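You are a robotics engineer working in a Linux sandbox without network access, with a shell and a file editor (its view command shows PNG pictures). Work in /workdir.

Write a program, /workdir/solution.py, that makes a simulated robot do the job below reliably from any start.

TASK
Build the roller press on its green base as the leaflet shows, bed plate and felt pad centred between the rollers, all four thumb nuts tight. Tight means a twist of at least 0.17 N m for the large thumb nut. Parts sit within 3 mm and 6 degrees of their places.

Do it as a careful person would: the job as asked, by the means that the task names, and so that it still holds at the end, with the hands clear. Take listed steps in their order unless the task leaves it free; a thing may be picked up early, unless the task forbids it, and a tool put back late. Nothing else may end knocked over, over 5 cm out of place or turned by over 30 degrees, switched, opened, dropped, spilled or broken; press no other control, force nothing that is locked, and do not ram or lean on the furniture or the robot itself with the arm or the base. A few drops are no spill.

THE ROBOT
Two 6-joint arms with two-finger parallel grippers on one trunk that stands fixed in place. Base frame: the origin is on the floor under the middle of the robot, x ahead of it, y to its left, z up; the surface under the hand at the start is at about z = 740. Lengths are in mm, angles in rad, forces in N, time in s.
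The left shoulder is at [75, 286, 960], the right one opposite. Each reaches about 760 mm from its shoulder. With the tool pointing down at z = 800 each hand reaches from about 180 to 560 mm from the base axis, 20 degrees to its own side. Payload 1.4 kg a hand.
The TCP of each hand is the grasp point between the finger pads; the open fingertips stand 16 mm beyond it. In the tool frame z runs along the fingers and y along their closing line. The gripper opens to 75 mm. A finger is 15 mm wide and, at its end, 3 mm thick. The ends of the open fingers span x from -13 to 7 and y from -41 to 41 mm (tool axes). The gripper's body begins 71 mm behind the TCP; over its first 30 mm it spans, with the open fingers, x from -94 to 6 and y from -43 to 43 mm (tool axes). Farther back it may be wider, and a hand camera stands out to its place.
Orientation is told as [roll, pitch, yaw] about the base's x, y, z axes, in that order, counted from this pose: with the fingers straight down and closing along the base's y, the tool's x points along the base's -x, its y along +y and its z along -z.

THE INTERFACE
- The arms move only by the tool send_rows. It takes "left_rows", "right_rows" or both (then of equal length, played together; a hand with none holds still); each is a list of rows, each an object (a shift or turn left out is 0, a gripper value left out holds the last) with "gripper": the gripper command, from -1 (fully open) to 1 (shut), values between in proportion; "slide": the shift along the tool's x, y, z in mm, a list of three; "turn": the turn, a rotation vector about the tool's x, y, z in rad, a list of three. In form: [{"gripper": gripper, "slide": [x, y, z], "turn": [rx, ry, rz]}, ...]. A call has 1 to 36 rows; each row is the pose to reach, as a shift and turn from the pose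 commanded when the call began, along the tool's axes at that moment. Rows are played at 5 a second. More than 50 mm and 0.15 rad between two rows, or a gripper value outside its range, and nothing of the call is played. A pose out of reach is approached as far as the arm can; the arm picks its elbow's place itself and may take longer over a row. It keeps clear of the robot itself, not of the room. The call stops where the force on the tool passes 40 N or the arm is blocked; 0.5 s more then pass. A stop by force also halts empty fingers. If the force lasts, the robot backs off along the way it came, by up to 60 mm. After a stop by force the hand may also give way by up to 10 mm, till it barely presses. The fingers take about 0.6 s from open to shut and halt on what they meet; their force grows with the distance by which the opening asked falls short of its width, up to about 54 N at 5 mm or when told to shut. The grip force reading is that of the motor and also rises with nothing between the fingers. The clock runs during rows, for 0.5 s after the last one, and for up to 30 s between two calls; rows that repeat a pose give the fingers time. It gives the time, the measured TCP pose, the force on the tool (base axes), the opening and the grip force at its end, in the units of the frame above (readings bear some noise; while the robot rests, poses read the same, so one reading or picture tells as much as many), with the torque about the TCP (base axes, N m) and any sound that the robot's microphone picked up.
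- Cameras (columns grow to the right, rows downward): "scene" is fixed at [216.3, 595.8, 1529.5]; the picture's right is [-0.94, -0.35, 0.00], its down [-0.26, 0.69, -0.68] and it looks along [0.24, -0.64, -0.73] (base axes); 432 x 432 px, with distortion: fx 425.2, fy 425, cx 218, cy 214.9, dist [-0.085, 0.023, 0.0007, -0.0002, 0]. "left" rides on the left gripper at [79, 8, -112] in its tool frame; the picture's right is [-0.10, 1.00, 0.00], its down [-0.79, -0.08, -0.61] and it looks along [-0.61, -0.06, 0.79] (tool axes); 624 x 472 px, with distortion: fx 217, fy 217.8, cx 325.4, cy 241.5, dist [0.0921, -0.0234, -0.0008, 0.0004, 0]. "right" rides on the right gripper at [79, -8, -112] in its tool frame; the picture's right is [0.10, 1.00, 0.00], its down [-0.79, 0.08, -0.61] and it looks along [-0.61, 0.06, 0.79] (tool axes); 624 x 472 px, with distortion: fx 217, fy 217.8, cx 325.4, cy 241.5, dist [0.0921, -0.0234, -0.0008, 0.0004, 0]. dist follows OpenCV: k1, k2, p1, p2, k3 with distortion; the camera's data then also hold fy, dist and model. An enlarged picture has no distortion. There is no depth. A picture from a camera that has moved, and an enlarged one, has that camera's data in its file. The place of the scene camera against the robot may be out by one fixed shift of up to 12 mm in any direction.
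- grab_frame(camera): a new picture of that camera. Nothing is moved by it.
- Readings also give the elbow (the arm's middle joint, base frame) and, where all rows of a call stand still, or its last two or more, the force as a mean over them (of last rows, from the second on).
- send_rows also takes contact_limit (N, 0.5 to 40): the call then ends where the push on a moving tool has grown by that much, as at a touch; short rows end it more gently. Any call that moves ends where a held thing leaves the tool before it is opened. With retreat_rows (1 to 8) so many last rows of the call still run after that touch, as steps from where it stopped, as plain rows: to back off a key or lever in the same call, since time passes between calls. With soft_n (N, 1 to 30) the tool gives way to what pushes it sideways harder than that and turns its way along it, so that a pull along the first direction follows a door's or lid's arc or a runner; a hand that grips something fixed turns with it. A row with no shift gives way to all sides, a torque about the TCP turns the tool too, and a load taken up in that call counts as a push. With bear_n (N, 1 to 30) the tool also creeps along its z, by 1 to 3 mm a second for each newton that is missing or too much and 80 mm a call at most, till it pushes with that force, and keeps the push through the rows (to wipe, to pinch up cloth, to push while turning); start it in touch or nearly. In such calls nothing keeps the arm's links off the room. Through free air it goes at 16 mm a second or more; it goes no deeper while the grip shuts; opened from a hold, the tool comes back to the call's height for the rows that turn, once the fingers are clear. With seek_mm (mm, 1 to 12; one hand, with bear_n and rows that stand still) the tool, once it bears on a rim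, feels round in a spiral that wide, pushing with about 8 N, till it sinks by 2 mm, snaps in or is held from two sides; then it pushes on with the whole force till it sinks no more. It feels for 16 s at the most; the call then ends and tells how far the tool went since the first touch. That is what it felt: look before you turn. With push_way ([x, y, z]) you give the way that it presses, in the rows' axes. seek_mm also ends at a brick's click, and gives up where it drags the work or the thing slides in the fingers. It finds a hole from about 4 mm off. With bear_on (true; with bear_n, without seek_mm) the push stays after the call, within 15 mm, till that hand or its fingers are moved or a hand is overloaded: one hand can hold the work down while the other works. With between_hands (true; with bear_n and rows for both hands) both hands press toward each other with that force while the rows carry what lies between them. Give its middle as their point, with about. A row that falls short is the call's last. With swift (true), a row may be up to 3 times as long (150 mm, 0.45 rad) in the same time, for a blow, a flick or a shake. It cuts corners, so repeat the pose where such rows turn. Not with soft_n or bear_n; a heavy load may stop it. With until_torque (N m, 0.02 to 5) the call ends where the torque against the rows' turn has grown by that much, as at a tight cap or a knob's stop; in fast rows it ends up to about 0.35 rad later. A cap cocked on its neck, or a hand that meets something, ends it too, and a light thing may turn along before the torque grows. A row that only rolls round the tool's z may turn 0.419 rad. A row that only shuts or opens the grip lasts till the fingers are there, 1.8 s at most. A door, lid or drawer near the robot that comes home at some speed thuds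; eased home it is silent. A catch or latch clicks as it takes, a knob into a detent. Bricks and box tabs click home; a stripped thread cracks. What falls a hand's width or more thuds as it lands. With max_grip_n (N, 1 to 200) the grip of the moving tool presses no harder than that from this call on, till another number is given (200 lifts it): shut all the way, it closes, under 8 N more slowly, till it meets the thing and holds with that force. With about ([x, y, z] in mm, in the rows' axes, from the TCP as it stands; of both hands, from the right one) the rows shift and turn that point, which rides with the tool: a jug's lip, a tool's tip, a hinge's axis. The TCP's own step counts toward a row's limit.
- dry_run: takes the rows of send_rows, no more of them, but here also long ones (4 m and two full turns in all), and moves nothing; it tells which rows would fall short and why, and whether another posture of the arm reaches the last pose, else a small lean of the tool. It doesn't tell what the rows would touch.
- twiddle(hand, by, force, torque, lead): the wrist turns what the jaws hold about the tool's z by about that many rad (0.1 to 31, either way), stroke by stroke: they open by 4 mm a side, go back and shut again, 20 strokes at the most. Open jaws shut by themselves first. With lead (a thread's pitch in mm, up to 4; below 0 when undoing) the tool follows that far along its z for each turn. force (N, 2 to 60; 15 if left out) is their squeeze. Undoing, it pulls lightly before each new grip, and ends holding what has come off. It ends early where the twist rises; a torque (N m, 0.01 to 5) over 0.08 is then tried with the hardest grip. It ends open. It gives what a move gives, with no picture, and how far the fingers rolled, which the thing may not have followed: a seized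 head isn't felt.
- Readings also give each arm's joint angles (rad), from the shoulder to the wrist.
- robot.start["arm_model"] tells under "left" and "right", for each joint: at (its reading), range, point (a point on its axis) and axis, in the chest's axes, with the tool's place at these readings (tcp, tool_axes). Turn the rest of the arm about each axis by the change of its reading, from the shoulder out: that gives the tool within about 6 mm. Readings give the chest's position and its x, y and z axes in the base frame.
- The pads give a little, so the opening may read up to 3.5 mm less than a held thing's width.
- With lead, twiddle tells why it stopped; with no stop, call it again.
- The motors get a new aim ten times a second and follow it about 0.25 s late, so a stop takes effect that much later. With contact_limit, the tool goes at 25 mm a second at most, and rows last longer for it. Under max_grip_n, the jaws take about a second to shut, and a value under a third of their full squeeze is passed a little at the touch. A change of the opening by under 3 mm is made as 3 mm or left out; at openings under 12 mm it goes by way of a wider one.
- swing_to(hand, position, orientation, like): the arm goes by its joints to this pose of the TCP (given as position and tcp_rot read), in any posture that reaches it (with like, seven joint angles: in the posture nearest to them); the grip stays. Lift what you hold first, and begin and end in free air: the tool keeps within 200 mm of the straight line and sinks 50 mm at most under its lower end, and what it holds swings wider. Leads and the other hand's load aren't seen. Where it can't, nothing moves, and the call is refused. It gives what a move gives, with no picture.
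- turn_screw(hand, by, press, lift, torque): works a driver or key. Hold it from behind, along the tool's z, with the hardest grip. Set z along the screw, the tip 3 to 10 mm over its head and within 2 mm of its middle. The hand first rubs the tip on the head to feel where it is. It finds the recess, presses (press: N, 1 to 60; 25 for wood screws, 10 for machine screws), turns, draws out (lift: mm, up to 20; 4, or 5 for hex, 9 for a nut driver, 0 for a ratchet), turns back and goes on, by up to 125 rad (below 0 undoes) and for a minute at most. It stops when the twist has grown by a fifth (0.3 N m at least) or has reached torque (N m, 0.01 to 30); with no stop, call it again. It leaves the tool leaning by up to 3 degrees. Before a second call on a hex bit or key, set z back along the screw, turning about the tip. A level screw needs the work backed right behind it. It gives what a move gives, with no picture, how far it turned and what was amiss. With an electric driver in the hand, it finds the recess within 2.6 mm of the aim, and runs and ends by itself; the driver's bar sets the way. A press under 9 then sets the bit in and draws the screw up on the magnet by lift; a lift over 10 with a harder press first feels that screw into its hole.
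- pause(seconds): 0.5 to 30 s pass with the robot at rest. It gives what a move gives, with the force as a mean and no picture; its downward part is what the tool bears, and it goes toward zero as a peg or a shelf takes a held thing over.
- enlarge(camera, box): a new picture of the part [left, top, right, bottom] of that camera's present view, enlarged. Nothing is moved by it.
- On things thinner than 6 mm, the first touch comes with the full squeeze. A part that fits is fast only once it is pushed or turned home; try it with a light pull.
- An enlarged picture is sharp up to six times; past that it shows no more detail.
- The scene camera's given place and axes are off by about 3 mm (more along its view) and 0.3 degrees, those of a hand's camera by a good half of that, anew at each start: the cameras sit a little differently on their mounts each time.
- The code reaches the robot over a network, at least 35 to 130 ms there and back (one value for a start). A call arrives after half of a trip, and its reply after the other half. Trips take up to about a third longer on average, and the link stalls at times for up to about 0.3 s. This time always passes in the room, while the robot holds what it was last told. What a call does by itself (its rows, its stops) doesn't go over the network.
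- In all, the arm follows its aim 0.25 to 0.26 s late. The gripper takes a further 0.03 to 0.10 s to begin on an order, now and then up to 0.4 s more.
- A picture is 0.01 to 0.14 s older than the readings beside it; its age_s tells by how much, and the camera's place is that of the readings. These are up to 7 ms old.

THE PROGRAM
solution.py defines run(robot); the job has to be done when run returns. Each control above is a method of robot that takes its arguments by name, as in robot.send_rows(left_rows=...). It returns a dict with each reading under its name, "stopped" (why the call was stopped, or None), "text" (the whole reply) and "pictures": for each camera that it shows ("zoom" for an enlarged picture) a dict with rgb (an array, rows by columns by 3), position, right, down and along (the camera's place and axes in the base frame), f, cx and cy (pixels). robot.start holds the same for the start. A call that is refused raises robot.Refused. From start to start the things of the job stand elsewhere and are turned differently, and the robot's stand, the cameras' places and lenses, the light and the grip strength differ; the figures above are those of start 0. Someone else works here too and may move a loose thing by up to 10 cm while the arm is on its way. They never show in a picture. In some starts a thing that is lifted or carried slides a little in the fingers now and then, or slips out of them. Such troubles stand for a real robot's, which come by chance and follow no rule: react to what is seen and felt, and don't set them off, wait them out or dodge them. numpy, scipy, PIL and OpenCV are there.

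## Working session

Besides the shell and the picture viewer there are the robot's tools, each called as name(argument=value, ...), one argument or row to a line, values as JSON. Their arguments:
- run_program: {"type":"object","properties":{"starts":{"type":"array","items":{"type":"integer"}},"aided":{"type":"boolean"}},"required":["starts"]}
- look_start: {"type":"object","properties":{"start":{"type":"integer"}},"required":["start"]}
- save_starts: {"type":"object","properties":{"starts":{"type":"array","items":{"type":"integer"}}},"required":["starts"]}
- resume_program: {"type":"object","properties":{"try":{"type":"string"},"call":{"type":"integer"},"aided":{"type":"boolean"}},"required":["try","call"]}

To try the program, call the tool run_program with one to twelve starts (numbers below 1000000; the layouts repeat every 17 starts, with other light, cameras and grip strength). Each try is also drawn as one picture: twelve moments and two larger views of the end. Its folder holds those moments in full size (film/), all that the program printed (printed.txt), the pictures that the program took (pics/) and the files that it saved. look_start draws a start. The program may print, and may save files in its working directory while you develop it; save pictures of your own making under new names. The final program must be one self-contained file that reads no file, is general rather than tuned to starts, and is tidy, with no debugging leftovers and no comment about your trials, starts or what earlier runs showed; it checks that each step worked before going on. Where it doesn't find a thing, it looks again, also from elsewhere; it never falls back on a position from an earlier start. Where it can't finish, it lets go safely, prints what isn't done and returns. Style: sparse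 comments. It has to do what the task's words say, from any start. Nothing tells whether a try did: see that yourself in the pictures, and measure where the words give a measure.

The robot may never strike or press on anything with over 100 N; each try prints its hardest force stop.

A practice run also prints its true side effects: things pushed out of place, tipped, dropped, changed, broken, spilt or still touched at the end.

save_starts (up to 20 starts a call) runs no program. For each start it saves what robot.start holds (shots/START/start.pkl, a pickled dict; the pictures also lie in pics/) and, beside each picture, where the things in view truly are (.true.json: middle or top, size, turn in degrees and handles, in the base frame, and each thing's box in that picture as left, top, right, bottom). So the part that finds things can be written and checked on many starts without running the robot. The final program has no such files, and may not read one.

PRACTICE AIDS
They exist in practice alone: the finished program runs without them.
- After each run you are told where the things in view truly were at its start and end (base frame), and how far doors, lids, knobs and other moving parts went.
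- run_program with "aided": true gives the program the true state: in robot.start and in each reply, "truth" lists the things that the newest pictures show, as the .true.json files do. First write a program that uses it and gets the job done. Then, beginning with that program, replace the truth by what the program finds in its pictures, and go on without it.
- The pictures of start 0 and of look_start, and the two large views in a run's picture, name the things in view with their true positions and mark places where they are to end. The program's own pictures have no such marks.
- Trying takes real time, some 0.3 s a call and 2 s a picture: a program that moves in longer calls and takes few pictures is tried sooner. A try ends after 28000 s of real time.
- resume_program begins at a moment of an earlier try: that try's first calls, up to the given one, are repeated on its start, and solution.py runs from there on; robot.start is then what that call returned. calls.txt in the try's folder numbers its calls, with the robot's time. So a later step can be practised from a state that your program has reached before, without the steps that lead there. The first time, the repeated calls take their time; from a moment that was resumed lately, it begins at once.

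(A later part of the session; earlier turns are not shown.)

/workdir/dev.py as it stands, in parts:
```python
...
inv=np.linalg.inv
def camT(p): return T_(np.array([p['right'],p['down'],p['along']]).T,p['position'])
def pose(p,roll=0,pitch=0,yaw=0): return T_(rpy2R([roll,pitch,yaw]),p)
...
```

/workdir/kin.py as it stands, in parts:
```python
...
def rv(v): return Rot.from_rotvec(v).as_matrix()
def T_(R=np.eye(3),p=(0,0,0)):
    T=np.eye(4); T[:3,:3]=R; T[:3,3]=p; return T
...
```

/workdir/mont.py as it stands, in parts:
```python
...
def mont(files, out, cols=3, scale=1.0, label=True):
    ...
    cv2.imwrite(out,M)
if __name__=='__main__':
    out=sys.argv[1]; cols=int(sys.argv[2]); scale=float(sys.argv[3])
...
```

View /workdir/tmp/m.png

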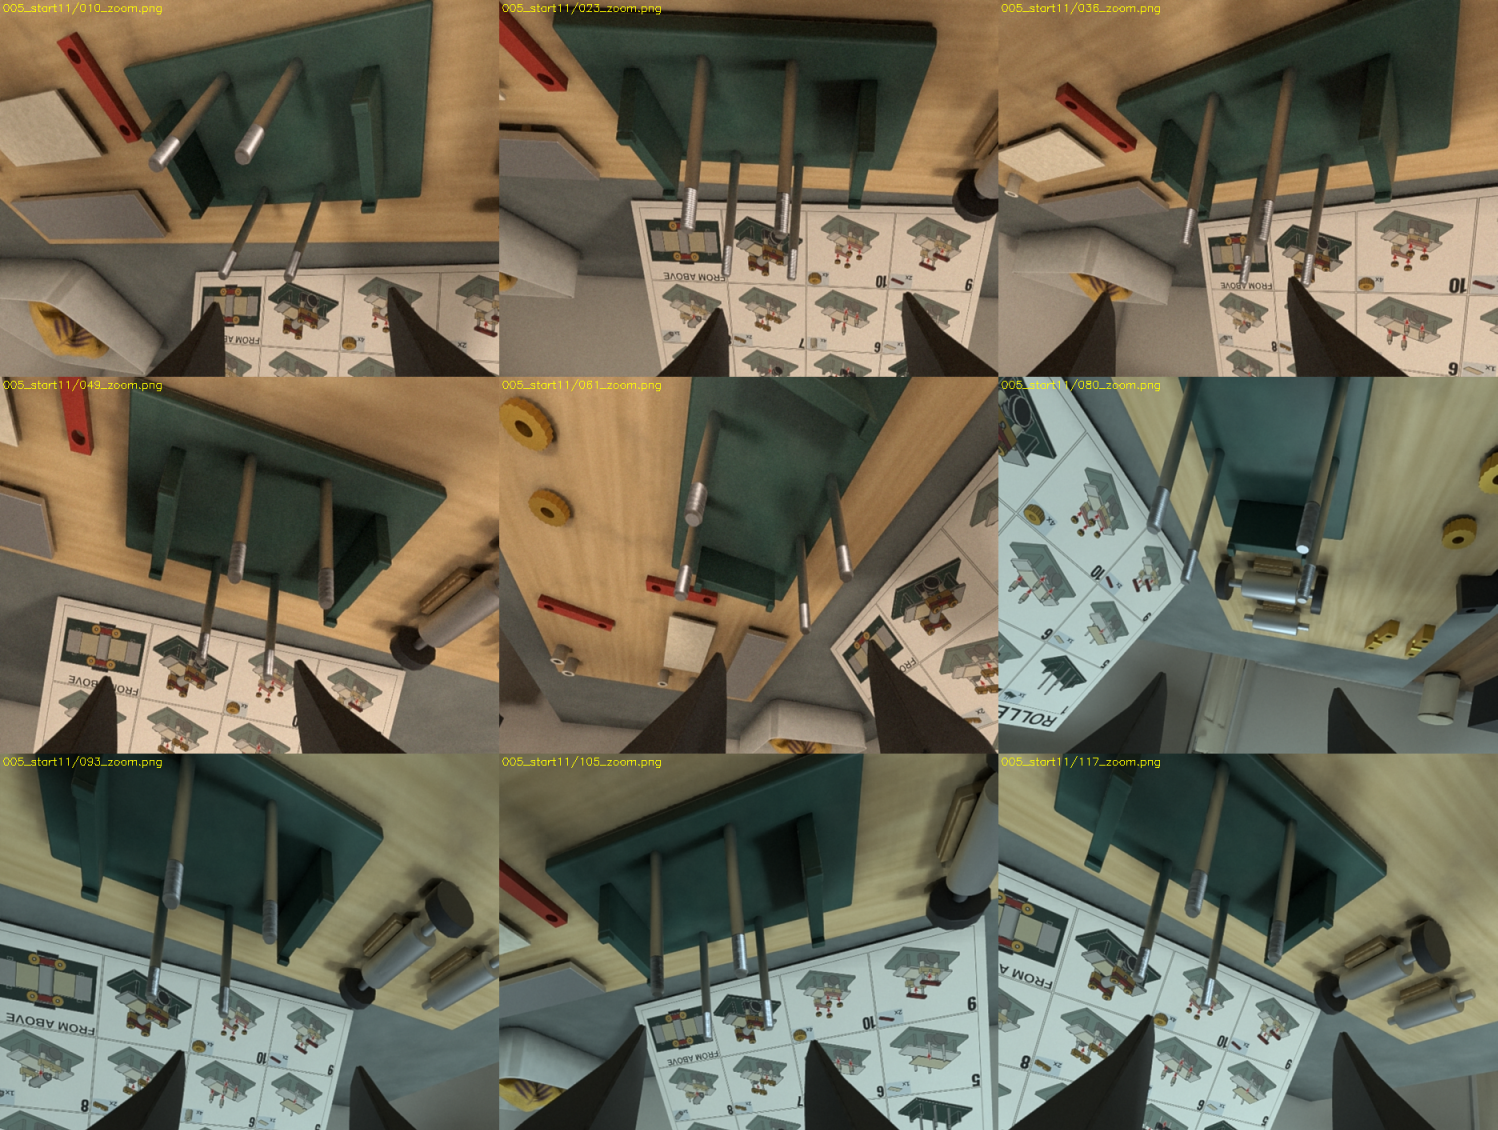

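```bash
cd /workdir; cat > vis.py <<'EOF'
import numpy as np, cv2
from kin import rv,T_,Rot
inv=np.linalg.inv
def xf(T,P): return P@T[:3,:3].T+T[:3,3]
class Shape:
    def __init__(s): s.boxes=[]; s.cyls=[]; s.lines=[]; s.rings=[]; s.sides=[]
    def box(s,lo,hi,edges=True):
        lo,hi=np.array(lo,float),np.array(hi,float); s.boxes.append((lo,hi))
        if edges:
            for k in range(3):
                i,j=(k+1)%3,(k+2)%3
                for a in (lo[i],hi[i]):
                    for b in (lo[j],hi[j]):
                        p,q=lo.copy(),hi.copy(); p[i]=q[i]=a; p[j]=q[j]=b; s.lines.append((p,q))
        return s
    def ring(s,k,c,r): s.rings.append((k,np.array(c,float),r)); return s
    def cyl(s,k,c,a,b,r,ends=(1,1)):
        p,q=np.array(c,float),np.array(c,float); p[k],q[k]=a,b
        s.cyls.append((k,p,q,r)); s.sides.append((k,p,q,r))
        for e,x in zip(ends,(p,q)):
            if e: s.ring(k,x,r)
        return s
    def samples(s,eye,step):
        P,D,I=[],[],[]
        def seg(a,b):
            L=np.linalg.norm(b-a); n=max(1,int(round(L/step))); t=(np.arange(n)+.5)/n
            P.append(a+t[:,None]*(b-a)); D.append(np.tile((b-a)/L,(n,1))); I.append(np.full(n,len(I)))
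        for a,b in s.lines: seg(a,b)
        for k,c,r in s.rings:
            n=max(10,int(2*np.pi*r/step*1.5)); t=np.arange(n)*2*np.pi/n; u,v=np.eye(3)[(k+1)%3],np.eye(3)[(k+2)%3]
            P.append(c+r*(np.cos(t)[:,None]*u+np.sin(t)[:,None]*v)); D.append(-np.sin(t)[:,None]*u+np.cos(t)[:,None]*v); I.append(np.full(n,len(I)))
        for k,p,q,r in s.sides:
            e=eye-p; e[k]=0; d=np.linalg.norm(e)
            if d<=r*1.05: continue
            e/=d; w=np.cross(np.eye(3)[k],e); c=r/d
            for sg in (1,-1):
                o=r*(c*e+sg*np.sqrt(1-c*c)*w); seg(p+o,q+o)
        return np.concatenate(P),np.concatenate(D),np.concatenate(I)
    def hides(s,eye,P,m=-0.25):
        d=P-eye; d=np.where(np.abs(d)<1e-9,1e-9,d); hid=np.zeros(len(P),bool)
        for lo,hi in s.boxes:
            a,b=(lo-m-eye)/d,(hi+m-eye)/d
            t0,t1=np.minimum(a,b).max(1),np.maximum(a,b).min(1)
            hid|=(t0<t1)&(t0<1)&(t1>0)
        for k,p,q,r in s.cyls:
            o=[(k+1)%3,(k+2)%3]; e=(eye-p)[o]; dd=d[:,o]
            A=(dd*dd).sum(1); B=dd@e; disc=B*B-A*(e@e-(r+m)**2); sq=np.sqrt(np.maximum(disc,0))
            a,b=(p[k]-m-eye[k])/d[:,k],(q[k]+m-eye[k])/d[:,k]
            t0=np.maximum((-B-sq)/A,np.minimum(a,b)); t1=np.minimum((-B+sq)/A,np.maximum(a,b))
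            hid|=(disc>0)&(t0<t1)&(t0<1)&(t1>0)
        return hid
class View:
    def __init__(s,pic,T=None):
        s.rgb=pic['rgb']; s.f=pic['f']; s.c=np.array([pic['cx'],pic['cy']])
        if T is None:
            u,_,vt=np.linalg.svd(np.array([pic['right'],pic['down'],pic['along']]).T); T=T_(u@vt,pic['position'])
        s.T=T; s.h,s.w=s.rgb.shape[:2]
        g=cv2.GaussianBlur(np.sqrt(s.rgb.astype(np.float32)+4),(0,0),0.9)
        s.gx=cv2.Scharr(g,-1,1,0)/32; s.gy=cv2.Scharr(g,-1,0,1)/32
        s.noise=float(np.median(np.sqrt((s.gx**2).sum(2))))+0.01
        s._maps={}
    def px(s,Pc): return s.c+s.f*Pc[:,:2]/Pc[:,2:]
    def project(s,P): return s.px(xf(inv(s.T),np.atleast_2d(P)))
    def edges(s,shape,T,step,others=(),margin=3):
        eye=xf(inv(T),s.T[:3,3]); P,D,I=shape.samples(eye,step)
        ok=~shape.hides(eye,P); Pw=xf(T,P)
        for sh,To,m in others:
            Ti=inv(To); ok&=~sh.hides(xf(Ti,s.T[:3,3]),xf(Ti,Pw),m)
        M=inv(s.T)@T; Pc=xf(M,P); Dc=D@M[:3,:3].T
        ok&=Pc[:,2]>15; Pc[:,2]=np.maximum(Pc[:,2],1)
        uv=s.px(Pc); t=Dc[:,:2]-Pc[:,:2]/Pc[:,2:]*Dc[:,2:]; L=np.linalg.norm(t,axis=1)
        ok&=(L>0.15)&(uv>margin).all(1)&(uv[:,0]<s.w-1-margin)&(uv[:,1]<s.h-1-margin)
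        t=t[ok]/L[ok,None]
        return P[ok],uv[ok],np.c_[-t[:,1],t[:,0]],I[ok],np.minimum(1,L[ok])
    def profile(s,uv,n,R):
        k=np.arange(-R,R+1,dtype=np.float32); t=np.c_[n[:,1],-n[:,0]]; gn=gt=0
        for o in (-1.5,0,1.5):
            Q=((uv+o*t)[:,None]+k[None,:,None]*n[:,None]).astype(np.float32)
            gx=cv2.remap(s.gx,Q,None,cv2.INTER_LINEAR); gy=cv2.remap(s.gy,Q,None,cv2.INTER_LINEAR)
            gn=gn+gx*n[:,0,None,None]+gy*n[:,1,None,None]; gt=gt+gx*t[:,0,None,None]+gy*t[:,1,None,None]
        return np.linalg.norm(gn,axis=2)/3,np.linalg.norm(gt,axis=2)/3
    def match(s,uv,n,R,sig):
        gn,gt=s.profile(uv,n,R+1); a,b,c=gn[:,:-2],gn[:,1:-1],gn[:,2:]
        st=np.maximum(b-1.5*gt[:,1:-1]-s.noise,0)*((b>=a)&(b>c)); st=st/(st+4*s.noise)
        off=np.arange(-R,R+1)+0.5*(a-c)/np.minimum(a-2*b+c,-1e-9)
        j=(st*np.sqrt(b)*np.exp(-0.5*(np.arange(-R,R+1)/sig)**2)).argmax(1); i=np.arange(len(j))
        return np.clip(off[i,j],-R-1,R+1),st[i,j]
    def maps(s,sc):
        if sc not in s._maps:
            g=cv2.GaussianBlur(np.sqrt(s.rgb.astype(np.float32)+4),(0,0),max(0.9,sc*0.4))
            gx,gy=cv2.Scharr(g,-1,1,0)/32,cv2.Scharr(g,-1,0,1)/32
            xx,yy,xy=(gx*gx).sum(2),(gy*gy).sum(2),(gx*gy).sum(2); nz=float(np.median(np.sqrt(xx+yy)))+0.01; M=[]
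            for a in np.arange(12)*np.pi/12:
                c,n=np.cos(a),np.sin(a); gn=np.maximum(xx*c*c+yy*n*n+2*xy*c*n,0)
                e=np.maximum(np.sqrt(gn)-2*np.sqrt(np.maximum(xx+yy-gn,0))-nz,0).astype(np.float32); e=e/(e+4*nz)
                M.append(cv2.GaussianBlur(e,(0,0),sc*0.5))
            s._maps[sc]=np.array(M)
        return s._maps[sc]
    def shift(s,uv,n,R,sc):
        M=s.maps(sc); b=np.round(np.arctan2(n[:,1],n[:,0])/np.pi*12).astype(int)%12
        k=np.arange(-(R//sc),R//sc+1)*sc; u=np.clip(np.round(uv[:,0,None]+k).astype(int),0,s.w-1); v=np.clip(np.round(uv[:,1,None]+k).astype(int),0,s.h-1)
        S=M[b[:,None,None],v[:,:,None],u[:,None,:]].mean(0); i,j=np.unravel_index(S.argmax(),S.shape)
        return S[i,j],np.array([k[j],k[i]])
def fit(views,shape,T,others=(),step=3,sched=(8,5,3,2,1.5,1.2),prior=None):
    T0=T; H=np.eye(6)
    for sig in sched:
        obs=[]
        for v in views:
            P,uv,n,I,L=v.edges(shape,T,step,others)
            if len(P)<4: continue
            d,w=v.match(uv,n,int(2*sig+1.5),sig); obs.append((v,P,n,(n*uv).sum(1)+d,w*L,I))
        if not obs: return T,0,H
        for it in range(3):
            H=np.eye(6)*1e-4; g=np.zeros(6); good=[]
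            for v,P,n,tgt,w,I in obs:
                M=inv(v.T)@T; Pc=xf(M,P); uv=v.px(Pc); r=tgt-(n*uv).sum(1)
                a=np.c_[n,-(n*Pc[:,:2]).sum(1)/Pc[:,2]]*v.f/Pc[:,2:]@M[:3,:3]
                Jm=np.c_[a,np.cross(P,a)]; ww=w/(1+(r/(0.6*sig*0.8**it))**2)**2
                H+=Jm.T@(Jm*ww[:,None]); g+=Jm.T@(ww*r); good.append(np.minimum(1,2*w)*(np.abs(r)<1.2))
            if prior is not None:
                D=inv(T)@T0; W=np.diag(1/np.array(prior)**2); H=H+W; g+=W@np.r_[D[:3,3],Rot.from_matrix(D[:3,:3]).as_rotvec()]
            x=np.linalg.solve(H,g); T=T@T_(rv(x[3:]),x[:3])
    return T,float(np.concatenate(good).mean()),H
def draw(v,items,others=(),scale=2,step=1.5):
    im=cv2.resize(v.rgb[...,::-1],None,fx=scale,fy=scale,interpolation=cv2.INTER_CUBIC)
    for sh,T in items:
        P,uv,n,I,L=v.edges(sh,T,step,others)
        if len(P)==0: continue
        d,w=v.match(uv,n,3,1.5)
        for (x,y),dd,ww in zip((uv+.5)*scale-.5,d,w): cv2.circle(im,(int(x*16),int(y*16)),10,(0,255,0) if abs(dd)<1 and ww>.2 else (255,0,255),-1,cv2.LINE_AA,4)
    return im
EOF
cat > t1.py <<'EOF'
from dev import *
from vis import *
import sys
def base(t=10,sx=26,sy=40,r=4,top=118,wx=72,wt=4,wy=35,wz=51,lz=56,ly=29,ch=115):
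    s=Shape().box([-105,-58,0],[105,58,t])
    for a in (1,-1):
        s.box([a*wx-wt,-wy,t],[a*wx+wt,wy,wz])
        for b in (1,-1):
            s.box([a*wx-wt,min(b*ly,b*wy),wz],[a*wx+wt,max(b*ly,b*wy),lz])
            s.cyl(2,[a*sx,b*sy,0],t,ch,r,ends=(1,0)); s.ring(2,[a*sx,b*sy,top],3)
    return s
def coarse(v,sh,T,R=45):
    best=(0,None)
    for roll in np.radians([-6,-4,-2,0,2,4,6]):
        c=xf(inv(v.T)@T,np.array([0,0,40.])); ax=c/np.linalg.norm(c)
        T2=v.T@T_(rv(ax*roll))@inv(v.T)@T
        P,uv,n,I,L=v.edges(sh,T2,6)
        sc,d=v.shift(uv,n,R,3)
        if sc>best[0]:
            c2=np.r_[c[:2]/c[2]+d/v.f,1]; c2/=np.linalg.norm(c2)
            best=(sc,v.T@T_(rv(np.cross(ax,c2)))@inv(v.T)@T2)
    return best
if __name__=='__main__':
    st,data=pickle.load(open('runs/005_start11/data.pkl','rb'))
    TB=T_(rv([0,0,-np.pi/2]),[455,90,749]); sh=base(); ims=[]
    for k,d in enumerate(data):
        v=View(d['pic']); t=time.time()
        sc,T=coarse(v,sh,TB); T,q,H=fit([v],sh,T)
        C=TB@inv(T)@v.T; D=C@inv(v.T)
        print(k,d['h'],round(sc,2),round(q,2),C[:3,3]-v.T[:3,3],np.degrees(Rot.from_matrix(D[:3,:3]).as_rotvec()),round(time.time()-t,2))
        if k in (0,4,24,44): ims.append(draw(v,[(sh,T)],scale=1.5))
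    from mont import mont
    mont(ims,'tmp/m.png',2)
EOF
python3 t1.py
```

```text
0 left 0.21 0.4 [ 0.869 -8.513  5.474] [-2.847  3.532  4.845] 0.18
1 left 0.18 0.45 [-6.127 -0.543 -2.372] [-3.804  3.075  5.185] 0.15
2 left 0.16 0.42 [-8.799 -1.768  1.423] [-1.075  4.149  5.526] 0.14
3 left 0.19 0.33 [-4.339 -0.307  0.411] [-2.007  3.692  5.121] 0.14
4 left 0.21 0.35 [-3.571 -6.155  2.624] [-1.924  2.955  5.727] 0.14
5 left 0.19 0.48 [-0.014 -6.42   0.886] [-5.504  1.743  2.993] 0.13
6 left 0.17 0.4 [-5.461 -3.565 -1.924] [-5.229  3.142  2.362] 0.14
7 left 0.15 0.4 [-12.821   4.715  -3.953] [-1.779  3.417  5.243] 0.13
8 left 0.16 0.43 [-9.764  2.588  1.046] [-1.879  5.55   3.803] 0.12
9 left 0.15 0.39 [-15.357  -2.312   0.759] [-0.313  3.271  5.301] 0.13
10 left 0.14 0.44 [-9.529 -0.187 -4.373] [-4.94   2.963  2.625] 0.13
11 left 0.15 0.48 [-2.473 -5.889  1.268] [-3.822  0.189  5.356] 0.13
12 left 0.2 0.45 [-13.957  -1.45   -8.075] [-3.176 -0.392  6.279] 0.14
13 left 0.2 0.42 [-4.1   -3.873 -2.305] [-4.024  3.237  3.959] 0.14
14 left 0.22 0.33 [-4.82  -1.361 -1.203] [-2.33   3.277  5.483] 0.14
15 left 0.17 0.47 [ 2.845 -6.497  1.918] [-4.312  1.645  4.867] 0.14
16 left 0.15 0.45 [ 3.37  -7.216 -2.835] [-5.529  0.786  3.767] 0.14
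17 left 0.19 0.36 [-7.14   2.477 -4.213] [-2.382  3.801  3.984] 0.14
18 left 0.17 0.33 [-5.174 -3.165 -0.493] [-1.2    5.15   4.991] 0.14
19 left 0.2 0.42 [-2.233 -3.144  4.009] [-3.185  4.287  4.23 ] 0.14
20 left 0.16 0.4 [-10.274  -0.368  -3.598] [-2.156  3.538  5.035] 0.14
21 left 0.17 0.44 [-9.053 -1.177  0.487] [-1.023  3.685  5.658] 0.14
22 right 0.2 0.43 [-13.922   1.813   1.007] [ 2.503 -6.086  1.724] 0.14
23 right 0.14 0.2 [ -2.585 -10.521  -1.078] [ 0.464 -3.553  7.574] 0.15
24 right 0.16 0.49 [-10.217   5.689   1.548] [ 3.257 -4.574  2.668] 0.15
25 right 0.17 0.23 [ 5.38  -6.367 10.895] [ 1.65  -3.279  7.212] 0.13
26 right 0.21 0.51 [-9.23   7.723  3.891] [ 2.083 -3.99   2.918] 0.14
27 right 0.15 0.27 [-13.088  -6.401  -6.618] [ 5.623 -5.287  2.269] 0.17
28 right 0.16 0.26 [-10.41   -4.868 -13.617] [ 2.808 -4.748  5.919] 0.15
29 right 0.15 0.27 [-1.565 -0.361 -1.698] [ 3.078 -6.696  3.975] 0.14
30 right 0.17 0.45 [-13.877   6.771  -2.381] [ 3.329 -4.291  2.964] 0.14
31 right 0.13 0.26 [-11.245 -14.312  -7.932] [ 4.35  -6.601  6.572] 0.14
32 right 0.19 0.52 [-13.945   7.989  -4.382] [ 2.941 -4.833  2.773] 0.13
33 right 0.17 0.46 [-7.089  2.197  0.386] [ 1.656 -6.075  2.02 ] 0.14
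34 right 0.13 0.4 [ 1.119  1.098 -9.609] [ 2.921 -5.797  2.387] 0.14
35 right 0.16 0.26 [-2.762  5.269 -8.752] [ 2.946 -2.036  2.413] 0.15
36 right 0.17 0.25 [ -6.521 -16.148 -26.78 ] [ 8.938 -6.811  6.169] 0.14
37 right 0.17 0.35 [ -7.407  -1.081 -12.506] [ 4.812 -7.059  5.   ] 0.14
38 right 0.17 0.5 [-12.387   5.247  -4.223] [ 3.08  -5.331  2.681] 0.15
39 right 0.18 0.48 [-7.116  8.843  3.83 ] [ 2.07  -3.83   2.853] 0.14
40 right 0.17 0.48 [-14.87    2.192 -14.142] [ 4.464 -5.873  3.904] 0.14
41 right 0.23 0.36 [ 3.676 -2.833 -1.678] [ 4.094 -5.181  2.366] 0.14
42 right 0.23 0.35 [-1.4   -6.776  4.286] [ 4.314 -6.184  1.735] 0.14
43 right 0.13 0.28 [15.475 -8.488 -9.874] [ 4.162 -6.684  7.045] 0.13
44 scene 0.23 0.4 [ 23.946  15.164 -68.292] [-1.663 -1.193 -1.328] 0.11
```

View /workdir/tmp/m.png

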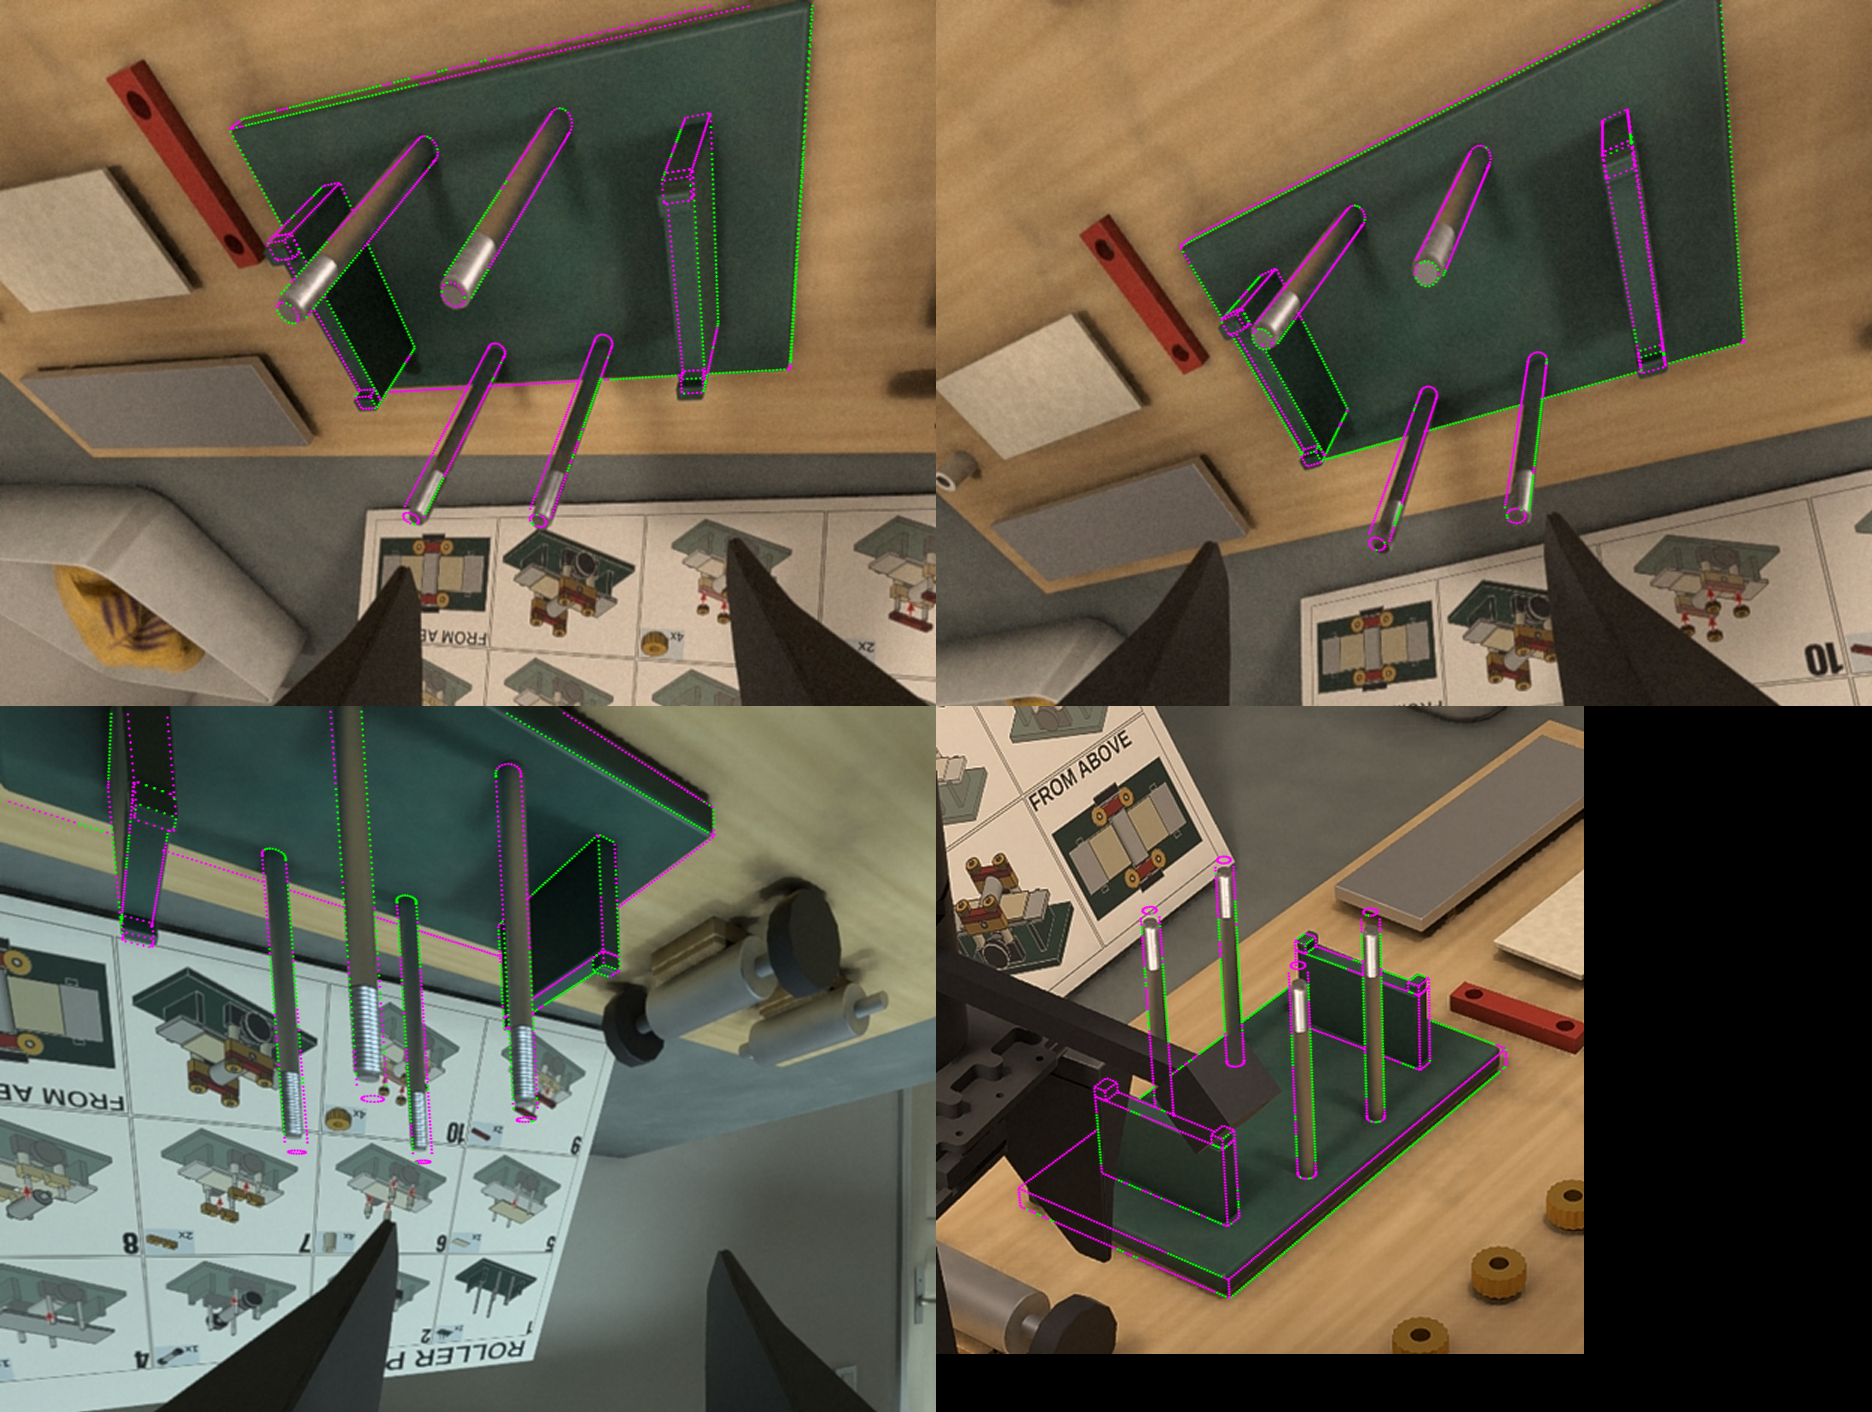

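```bash
cd /workdir; python3 - <<'EOF'
import re
s=open('vis.py').read()
s=s.replace("        return P[ok],uv[ok],np.c_[-t[:,1],t[:,0]],I[ok],np.minimum(1,L[ok])","        s.ok=ok\n        return P[ok],uv[ok],np.c_[-t[:,1],t[:,0]],I[ok],np.minimum(1,L[ok])")
s=s.replace("    def ring(s,k,c,r)","""    def soft(s,lo,hi,r,bottom=True):
        lo,hi=np.array(lo,float),np.array(hi,float)
        for k in range(3):
            m=np.full(3,r); m[k]=0; s.boxes.append((lo+m,hi-m)); i,j=(k+1)%3,(k+2)%3
            for a in (lo[i]+r,hi[i]-r):
                for b in (lo[j]+r,hi[j]-r):
                    c=np.zeros(3); c[i],c[j]=a,b
                    if k==2 or bottom or c[2]>lo[2]+1.01*r:
                        p,q=c.copy(),c.copy(); p[k],q[k]=lo[k]+r,hi[k]-r; s.sides.append((k,p,q,r))
        return s
    def ring(s,k,c,r)""")
open('vis.py','w').write(s)
EOF
cat > shapefit.py <<'EOF'
from vis import *
def shapefit(fn,par,free,groups,sched=(3,2,1.5,1.2,1.2),step=2.137,others=lambda v:(),prior=None):
    """groups: list of [views,T]"""
    par=dict(par)
    for sig in sched:
        sh=fn(**par); shd=[fn(**{**par,k:par[k]+1e-4}) for k in free]; nf=len(free); N=nf+6*len(groups)
        obs=[]
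        for gi,(views,T) in enumerate(groups):
            for v in views:
                P,uv,n,I,L=v.edges(sh,T,step,others(v)); ok=v.ok
                if len(P)<4: continue
                eye=xf(inv(T),v.T[:3,3]); dP=np.stack([(x.samples(eye,step)[0][ok]-P)/1e-4 for x in shd],2) if nf else np.zeros((len(P),3,0))
                d,w=v.match(uv,n,int(2*sig+1.5),sig); M=inv(v.T)@T; Pc=xf(M,P)
                a=np.c_[n,-(n*Pc[:,:2]).sum(1)/Pc[:,2]]*v.f/Pc[:,2:]@M[:3,:3]
                obs.append((gi,np.c_[np.einsum('ni,nik->nk',a,dP),a,np.cross(P,a)],d,w*L))
        x=np.zeros(N)
        for it in range(5):
            H=np.eye(N)*1e-2; g=np.zeros(N); rr=[]
            for gi,Jm,d,w in obs:
                ix=np.r_[np.arange(nf),nf+6*gi+np.arange(6)]; r=d-Jm@x[ix]; ww=w/(1+(r/(0.6*sig*0.85**it))**2)**2
                H[np.ix_(ix,ix)]+=Jm.T@(Jm*ww[:,None]); g[ix]+=Jm.T@(ww*r); rr.append(np.minimum(1,2*w)*(np.abs(r)<1))
            x+=np.linalg.solve(H,g)
        for k,dx in zip(free,x): par[k]+=dx
        for gi,gr in enumerate(groups): y=x[nf+6*gi:][:6]; gr[1]=gr[1]@T_(rv(y[3:]),y[:3])
        print(round(np.concatenate(rr).mean(),3),{k:round(float(par[k]),2) for k in free},flush=True)
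    return par
EOF
cat > t2.py <<'EOF'
from t1 import *
from shapefit import *
def base2(t,sx,sy,r,top,wx,wt,wy,wz,lz,ly,ch,rt,fr,wr,ty,r2,L,W):
    s=Shape().soft([-L,-W,0],[L,W,t],fr)
    for a in (1,-1):
        s.soft([a*wx-wt,-wy,t-1],[a*wx+wt,wy,wz],wr,False)
        s.lines+= [(np.array([a*wx+b*wt,-wy,t]),np.array([a*wx+b*wt,wy,t])) for b in (1,-1)]
        for b in (1,-1):
            s.soft([a*wx-wt,min(b*ly,b*wy),wz-1],[a*wx+wt,max(b*ly,b*wy),lz],wr,False)
            s.cyl(2,[a*sx,b*sy,0],t,ty,r,ends=(1,1));s.cyl(2,[a*sx,b*sy,0],ty,ch,r2,ends=(0,0)); s.ring(2,[a*sx,b*sy,top],rt)
    return s
par=dict(t=10,sx=26,sy=40,r=3.5,top=118,wx=72,wt=4,wy=35,wz=51,lz=58,ly=29,ch=116,rt=2.5,fr=2,wr=1,ty=100,r2=3.5,L=105,W=58)
if __name__=='__main__':
    TB=T_(rv([0,0,-np.pi/2]),[455,90,749]); sh=base2(**par); groups=[]; meta=[]
    for run in ('11','5'):
        st,data=pickle.load(open(f'runs/005_start{run}/data.pkl','rb'))
        for k,d in enumerate(data[:-1]):
            v=View(d['pic']); sc,T=coarse(v,sh,TB); T,q,H=fit([v],sh,T); groups.append([[v],T]); v._maps={}; meta.append((run,k,q))
    print([round(m[2],2) for m in meta])
    thr=np.percentile([m[2] for m in meta],40); good=[g for g,m in zip(groups,meta) if m[2]>thr]
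    par=shapefit(base2,par,[k for k in par if k not in('L','top','ch')],good,sched=(4,3,3,2,2,1.5,1.2,1.2))
    sh=base2(**par)
    pickle.dump((par,[g[1] for g in groups]),open('tmp/base.pkl','wb'))
    from mont import mont
    mont([draw(g[0][0],[(sh,g[1])],scale=1.5) for g in good[::len(good)//4][:4]],'tmp/m.png',2)
EOF
time python3 t2.py
```

```text
[0.41, 0.4, 0.39, 0.43, 0.39, 0.52, 0.45, 0.38, 0.45, 0.41, 0.46, 0.42, 0.46, 0.41, 0.36, 0.47, 0.46, 0.38, 0.36, 0.47, 0.38, 0.41, 0.35, 0.28, 0.53, 0.2, 0.49, 0.24, 0.26, 0.32, 0.55, 0.26, 0.5, 0.2, 0.48, 0.23, 0.18, 0.37, 0.51, 0.55, 0.56, 0.47, 0.34, 0.29, 0.45, 0.46, 0.53, 0.29, 0.43, 0.58, 0.49, 0.44, 0.49, 0.46, 0.52, 0.53, 0.46, 0.48, 0.45, 0.5, 0.56, 0.43, 0.52, 0.37, 0.46, 0.52, 0.51, 0.39, 0.39, 0.39, 0.56, 0.49, 0.48, 0.41, 0.54, 0.31, 0.49, 0.45, 0.51, 0.48, 0.51, 0.51, 0.48, 0.37, 0.49, 0.53, 0.5, 0.48]
0.555 {'t': 13.73, 'sx': 25.87, 'sy': 41.42, 'r': 3.66, 'wx': 71.62, 'wt': 4.8, 'wy': 34.4, 'wz': 53.85, 'lz': 59.77, 'ly': 29.16, 'rt': 2.49, 'fr': 5.02, 'wr': 0.23, 'ty': 102.07, 'r2': 3.69, 'W': 58.47}
0.66 {'t': 14.48, 'sx': 26.0, 'sy': 42.01, 'r': 3.77, 'wx': 71.93, 'wt': 4.81, 'wy': 34.57, 'wz': 54.77, 'lz': 60.72, 'ly': 29.2, 'rt': 2.91, 'fr': 3.38, 'wr': -0.0, 'ty': 103.04, 'r2': 3.87, 'W': 58.16}
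0.663 {'t': 14.54, 'sx': 26.06, 'sy': 42.06, 'r': 3.79, 'wx': 72.08, 'wt': 4.8, 'wy': 34.63, 'wz': 54.99, 'lz': 60.92, 'ly': 29.22, 'rt': 3.1, 'fr': 2.66, 'wr': 0.0, 'ty': 102.82, 'r2': 3.91, 'W': 57.94}
0.68 {'t': 14.59, 'sx': 26.06, 'sy': 42.06, 'r': 3.8, 'wx': 72.09, 'wt': 4.8, 'wy': 34.63, 'wz': 55.01, 'lz': 60.96, 'ly': 29.21, 'rt': 3.14, 'fr': 2.65, 'wr': -0.0, 'ty': 102.52, 'r2': 3.92, 'W': 57.92}
0.673 {'t': 14.64, 'sx': 26.07, 'sy': 42.06, 'r': 3.8, 'wx': 72.09, 'wt': 4.8, 'wy': 34.63, 'wz': 55.07, 'lz': 61.0, 'ly': 29.21, 'rt': 3.18, 'fr': 2.65, 'wr': 0.0, 'ty': 102.26, 'r2': 3.93, 'W': 57.92}
0.679 {'t': 14.66, 'sx': 26.07, 'sy': 42.06, 'r': 3.8, 'wx': 72.09, 'wt': 4.8, 'wy': 34.63, 'wz': 55.08, 'lz': 61.01, 'ly': 29.18, 'rt': 3.2, 'fr': 2.66, 'wr': -0.0, 'ty': 102.05, 'r2': 3.93, 'W': 57.92}
0.671 {'t': 14.68, 'sx': 26.07, 'sy': 42.07, 'r': 3.8, 'wx': 72.09, 'wt': 4.79, 'wy': 34.63, 'wz': 55.12, 'lz': 61.03, 'ly': 29.16, 'rt': 3.22, 'fr': 2.67, 'wr': -0.0, 'ty': 101.9, 'r2': 3.93, 'W': 57.92}
0.671 {'t': 14.7, 'sx': 26.07, 'sy': 42.07, 'r': 3.8, 'wx': 72.09, 'wt': 4.79, 'wy': 34.63, 'wz': 55.14, 'lz': 61.05, 'ly': 29.15, 'rt': 3.23, 'fr': 2.68, 'wr': -0.0, 'ty': 101.78, 'r2': 3.93, 'W': 57.92}
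real	1m0.781s
user	0m59.176s
sys	0m1.360s
```

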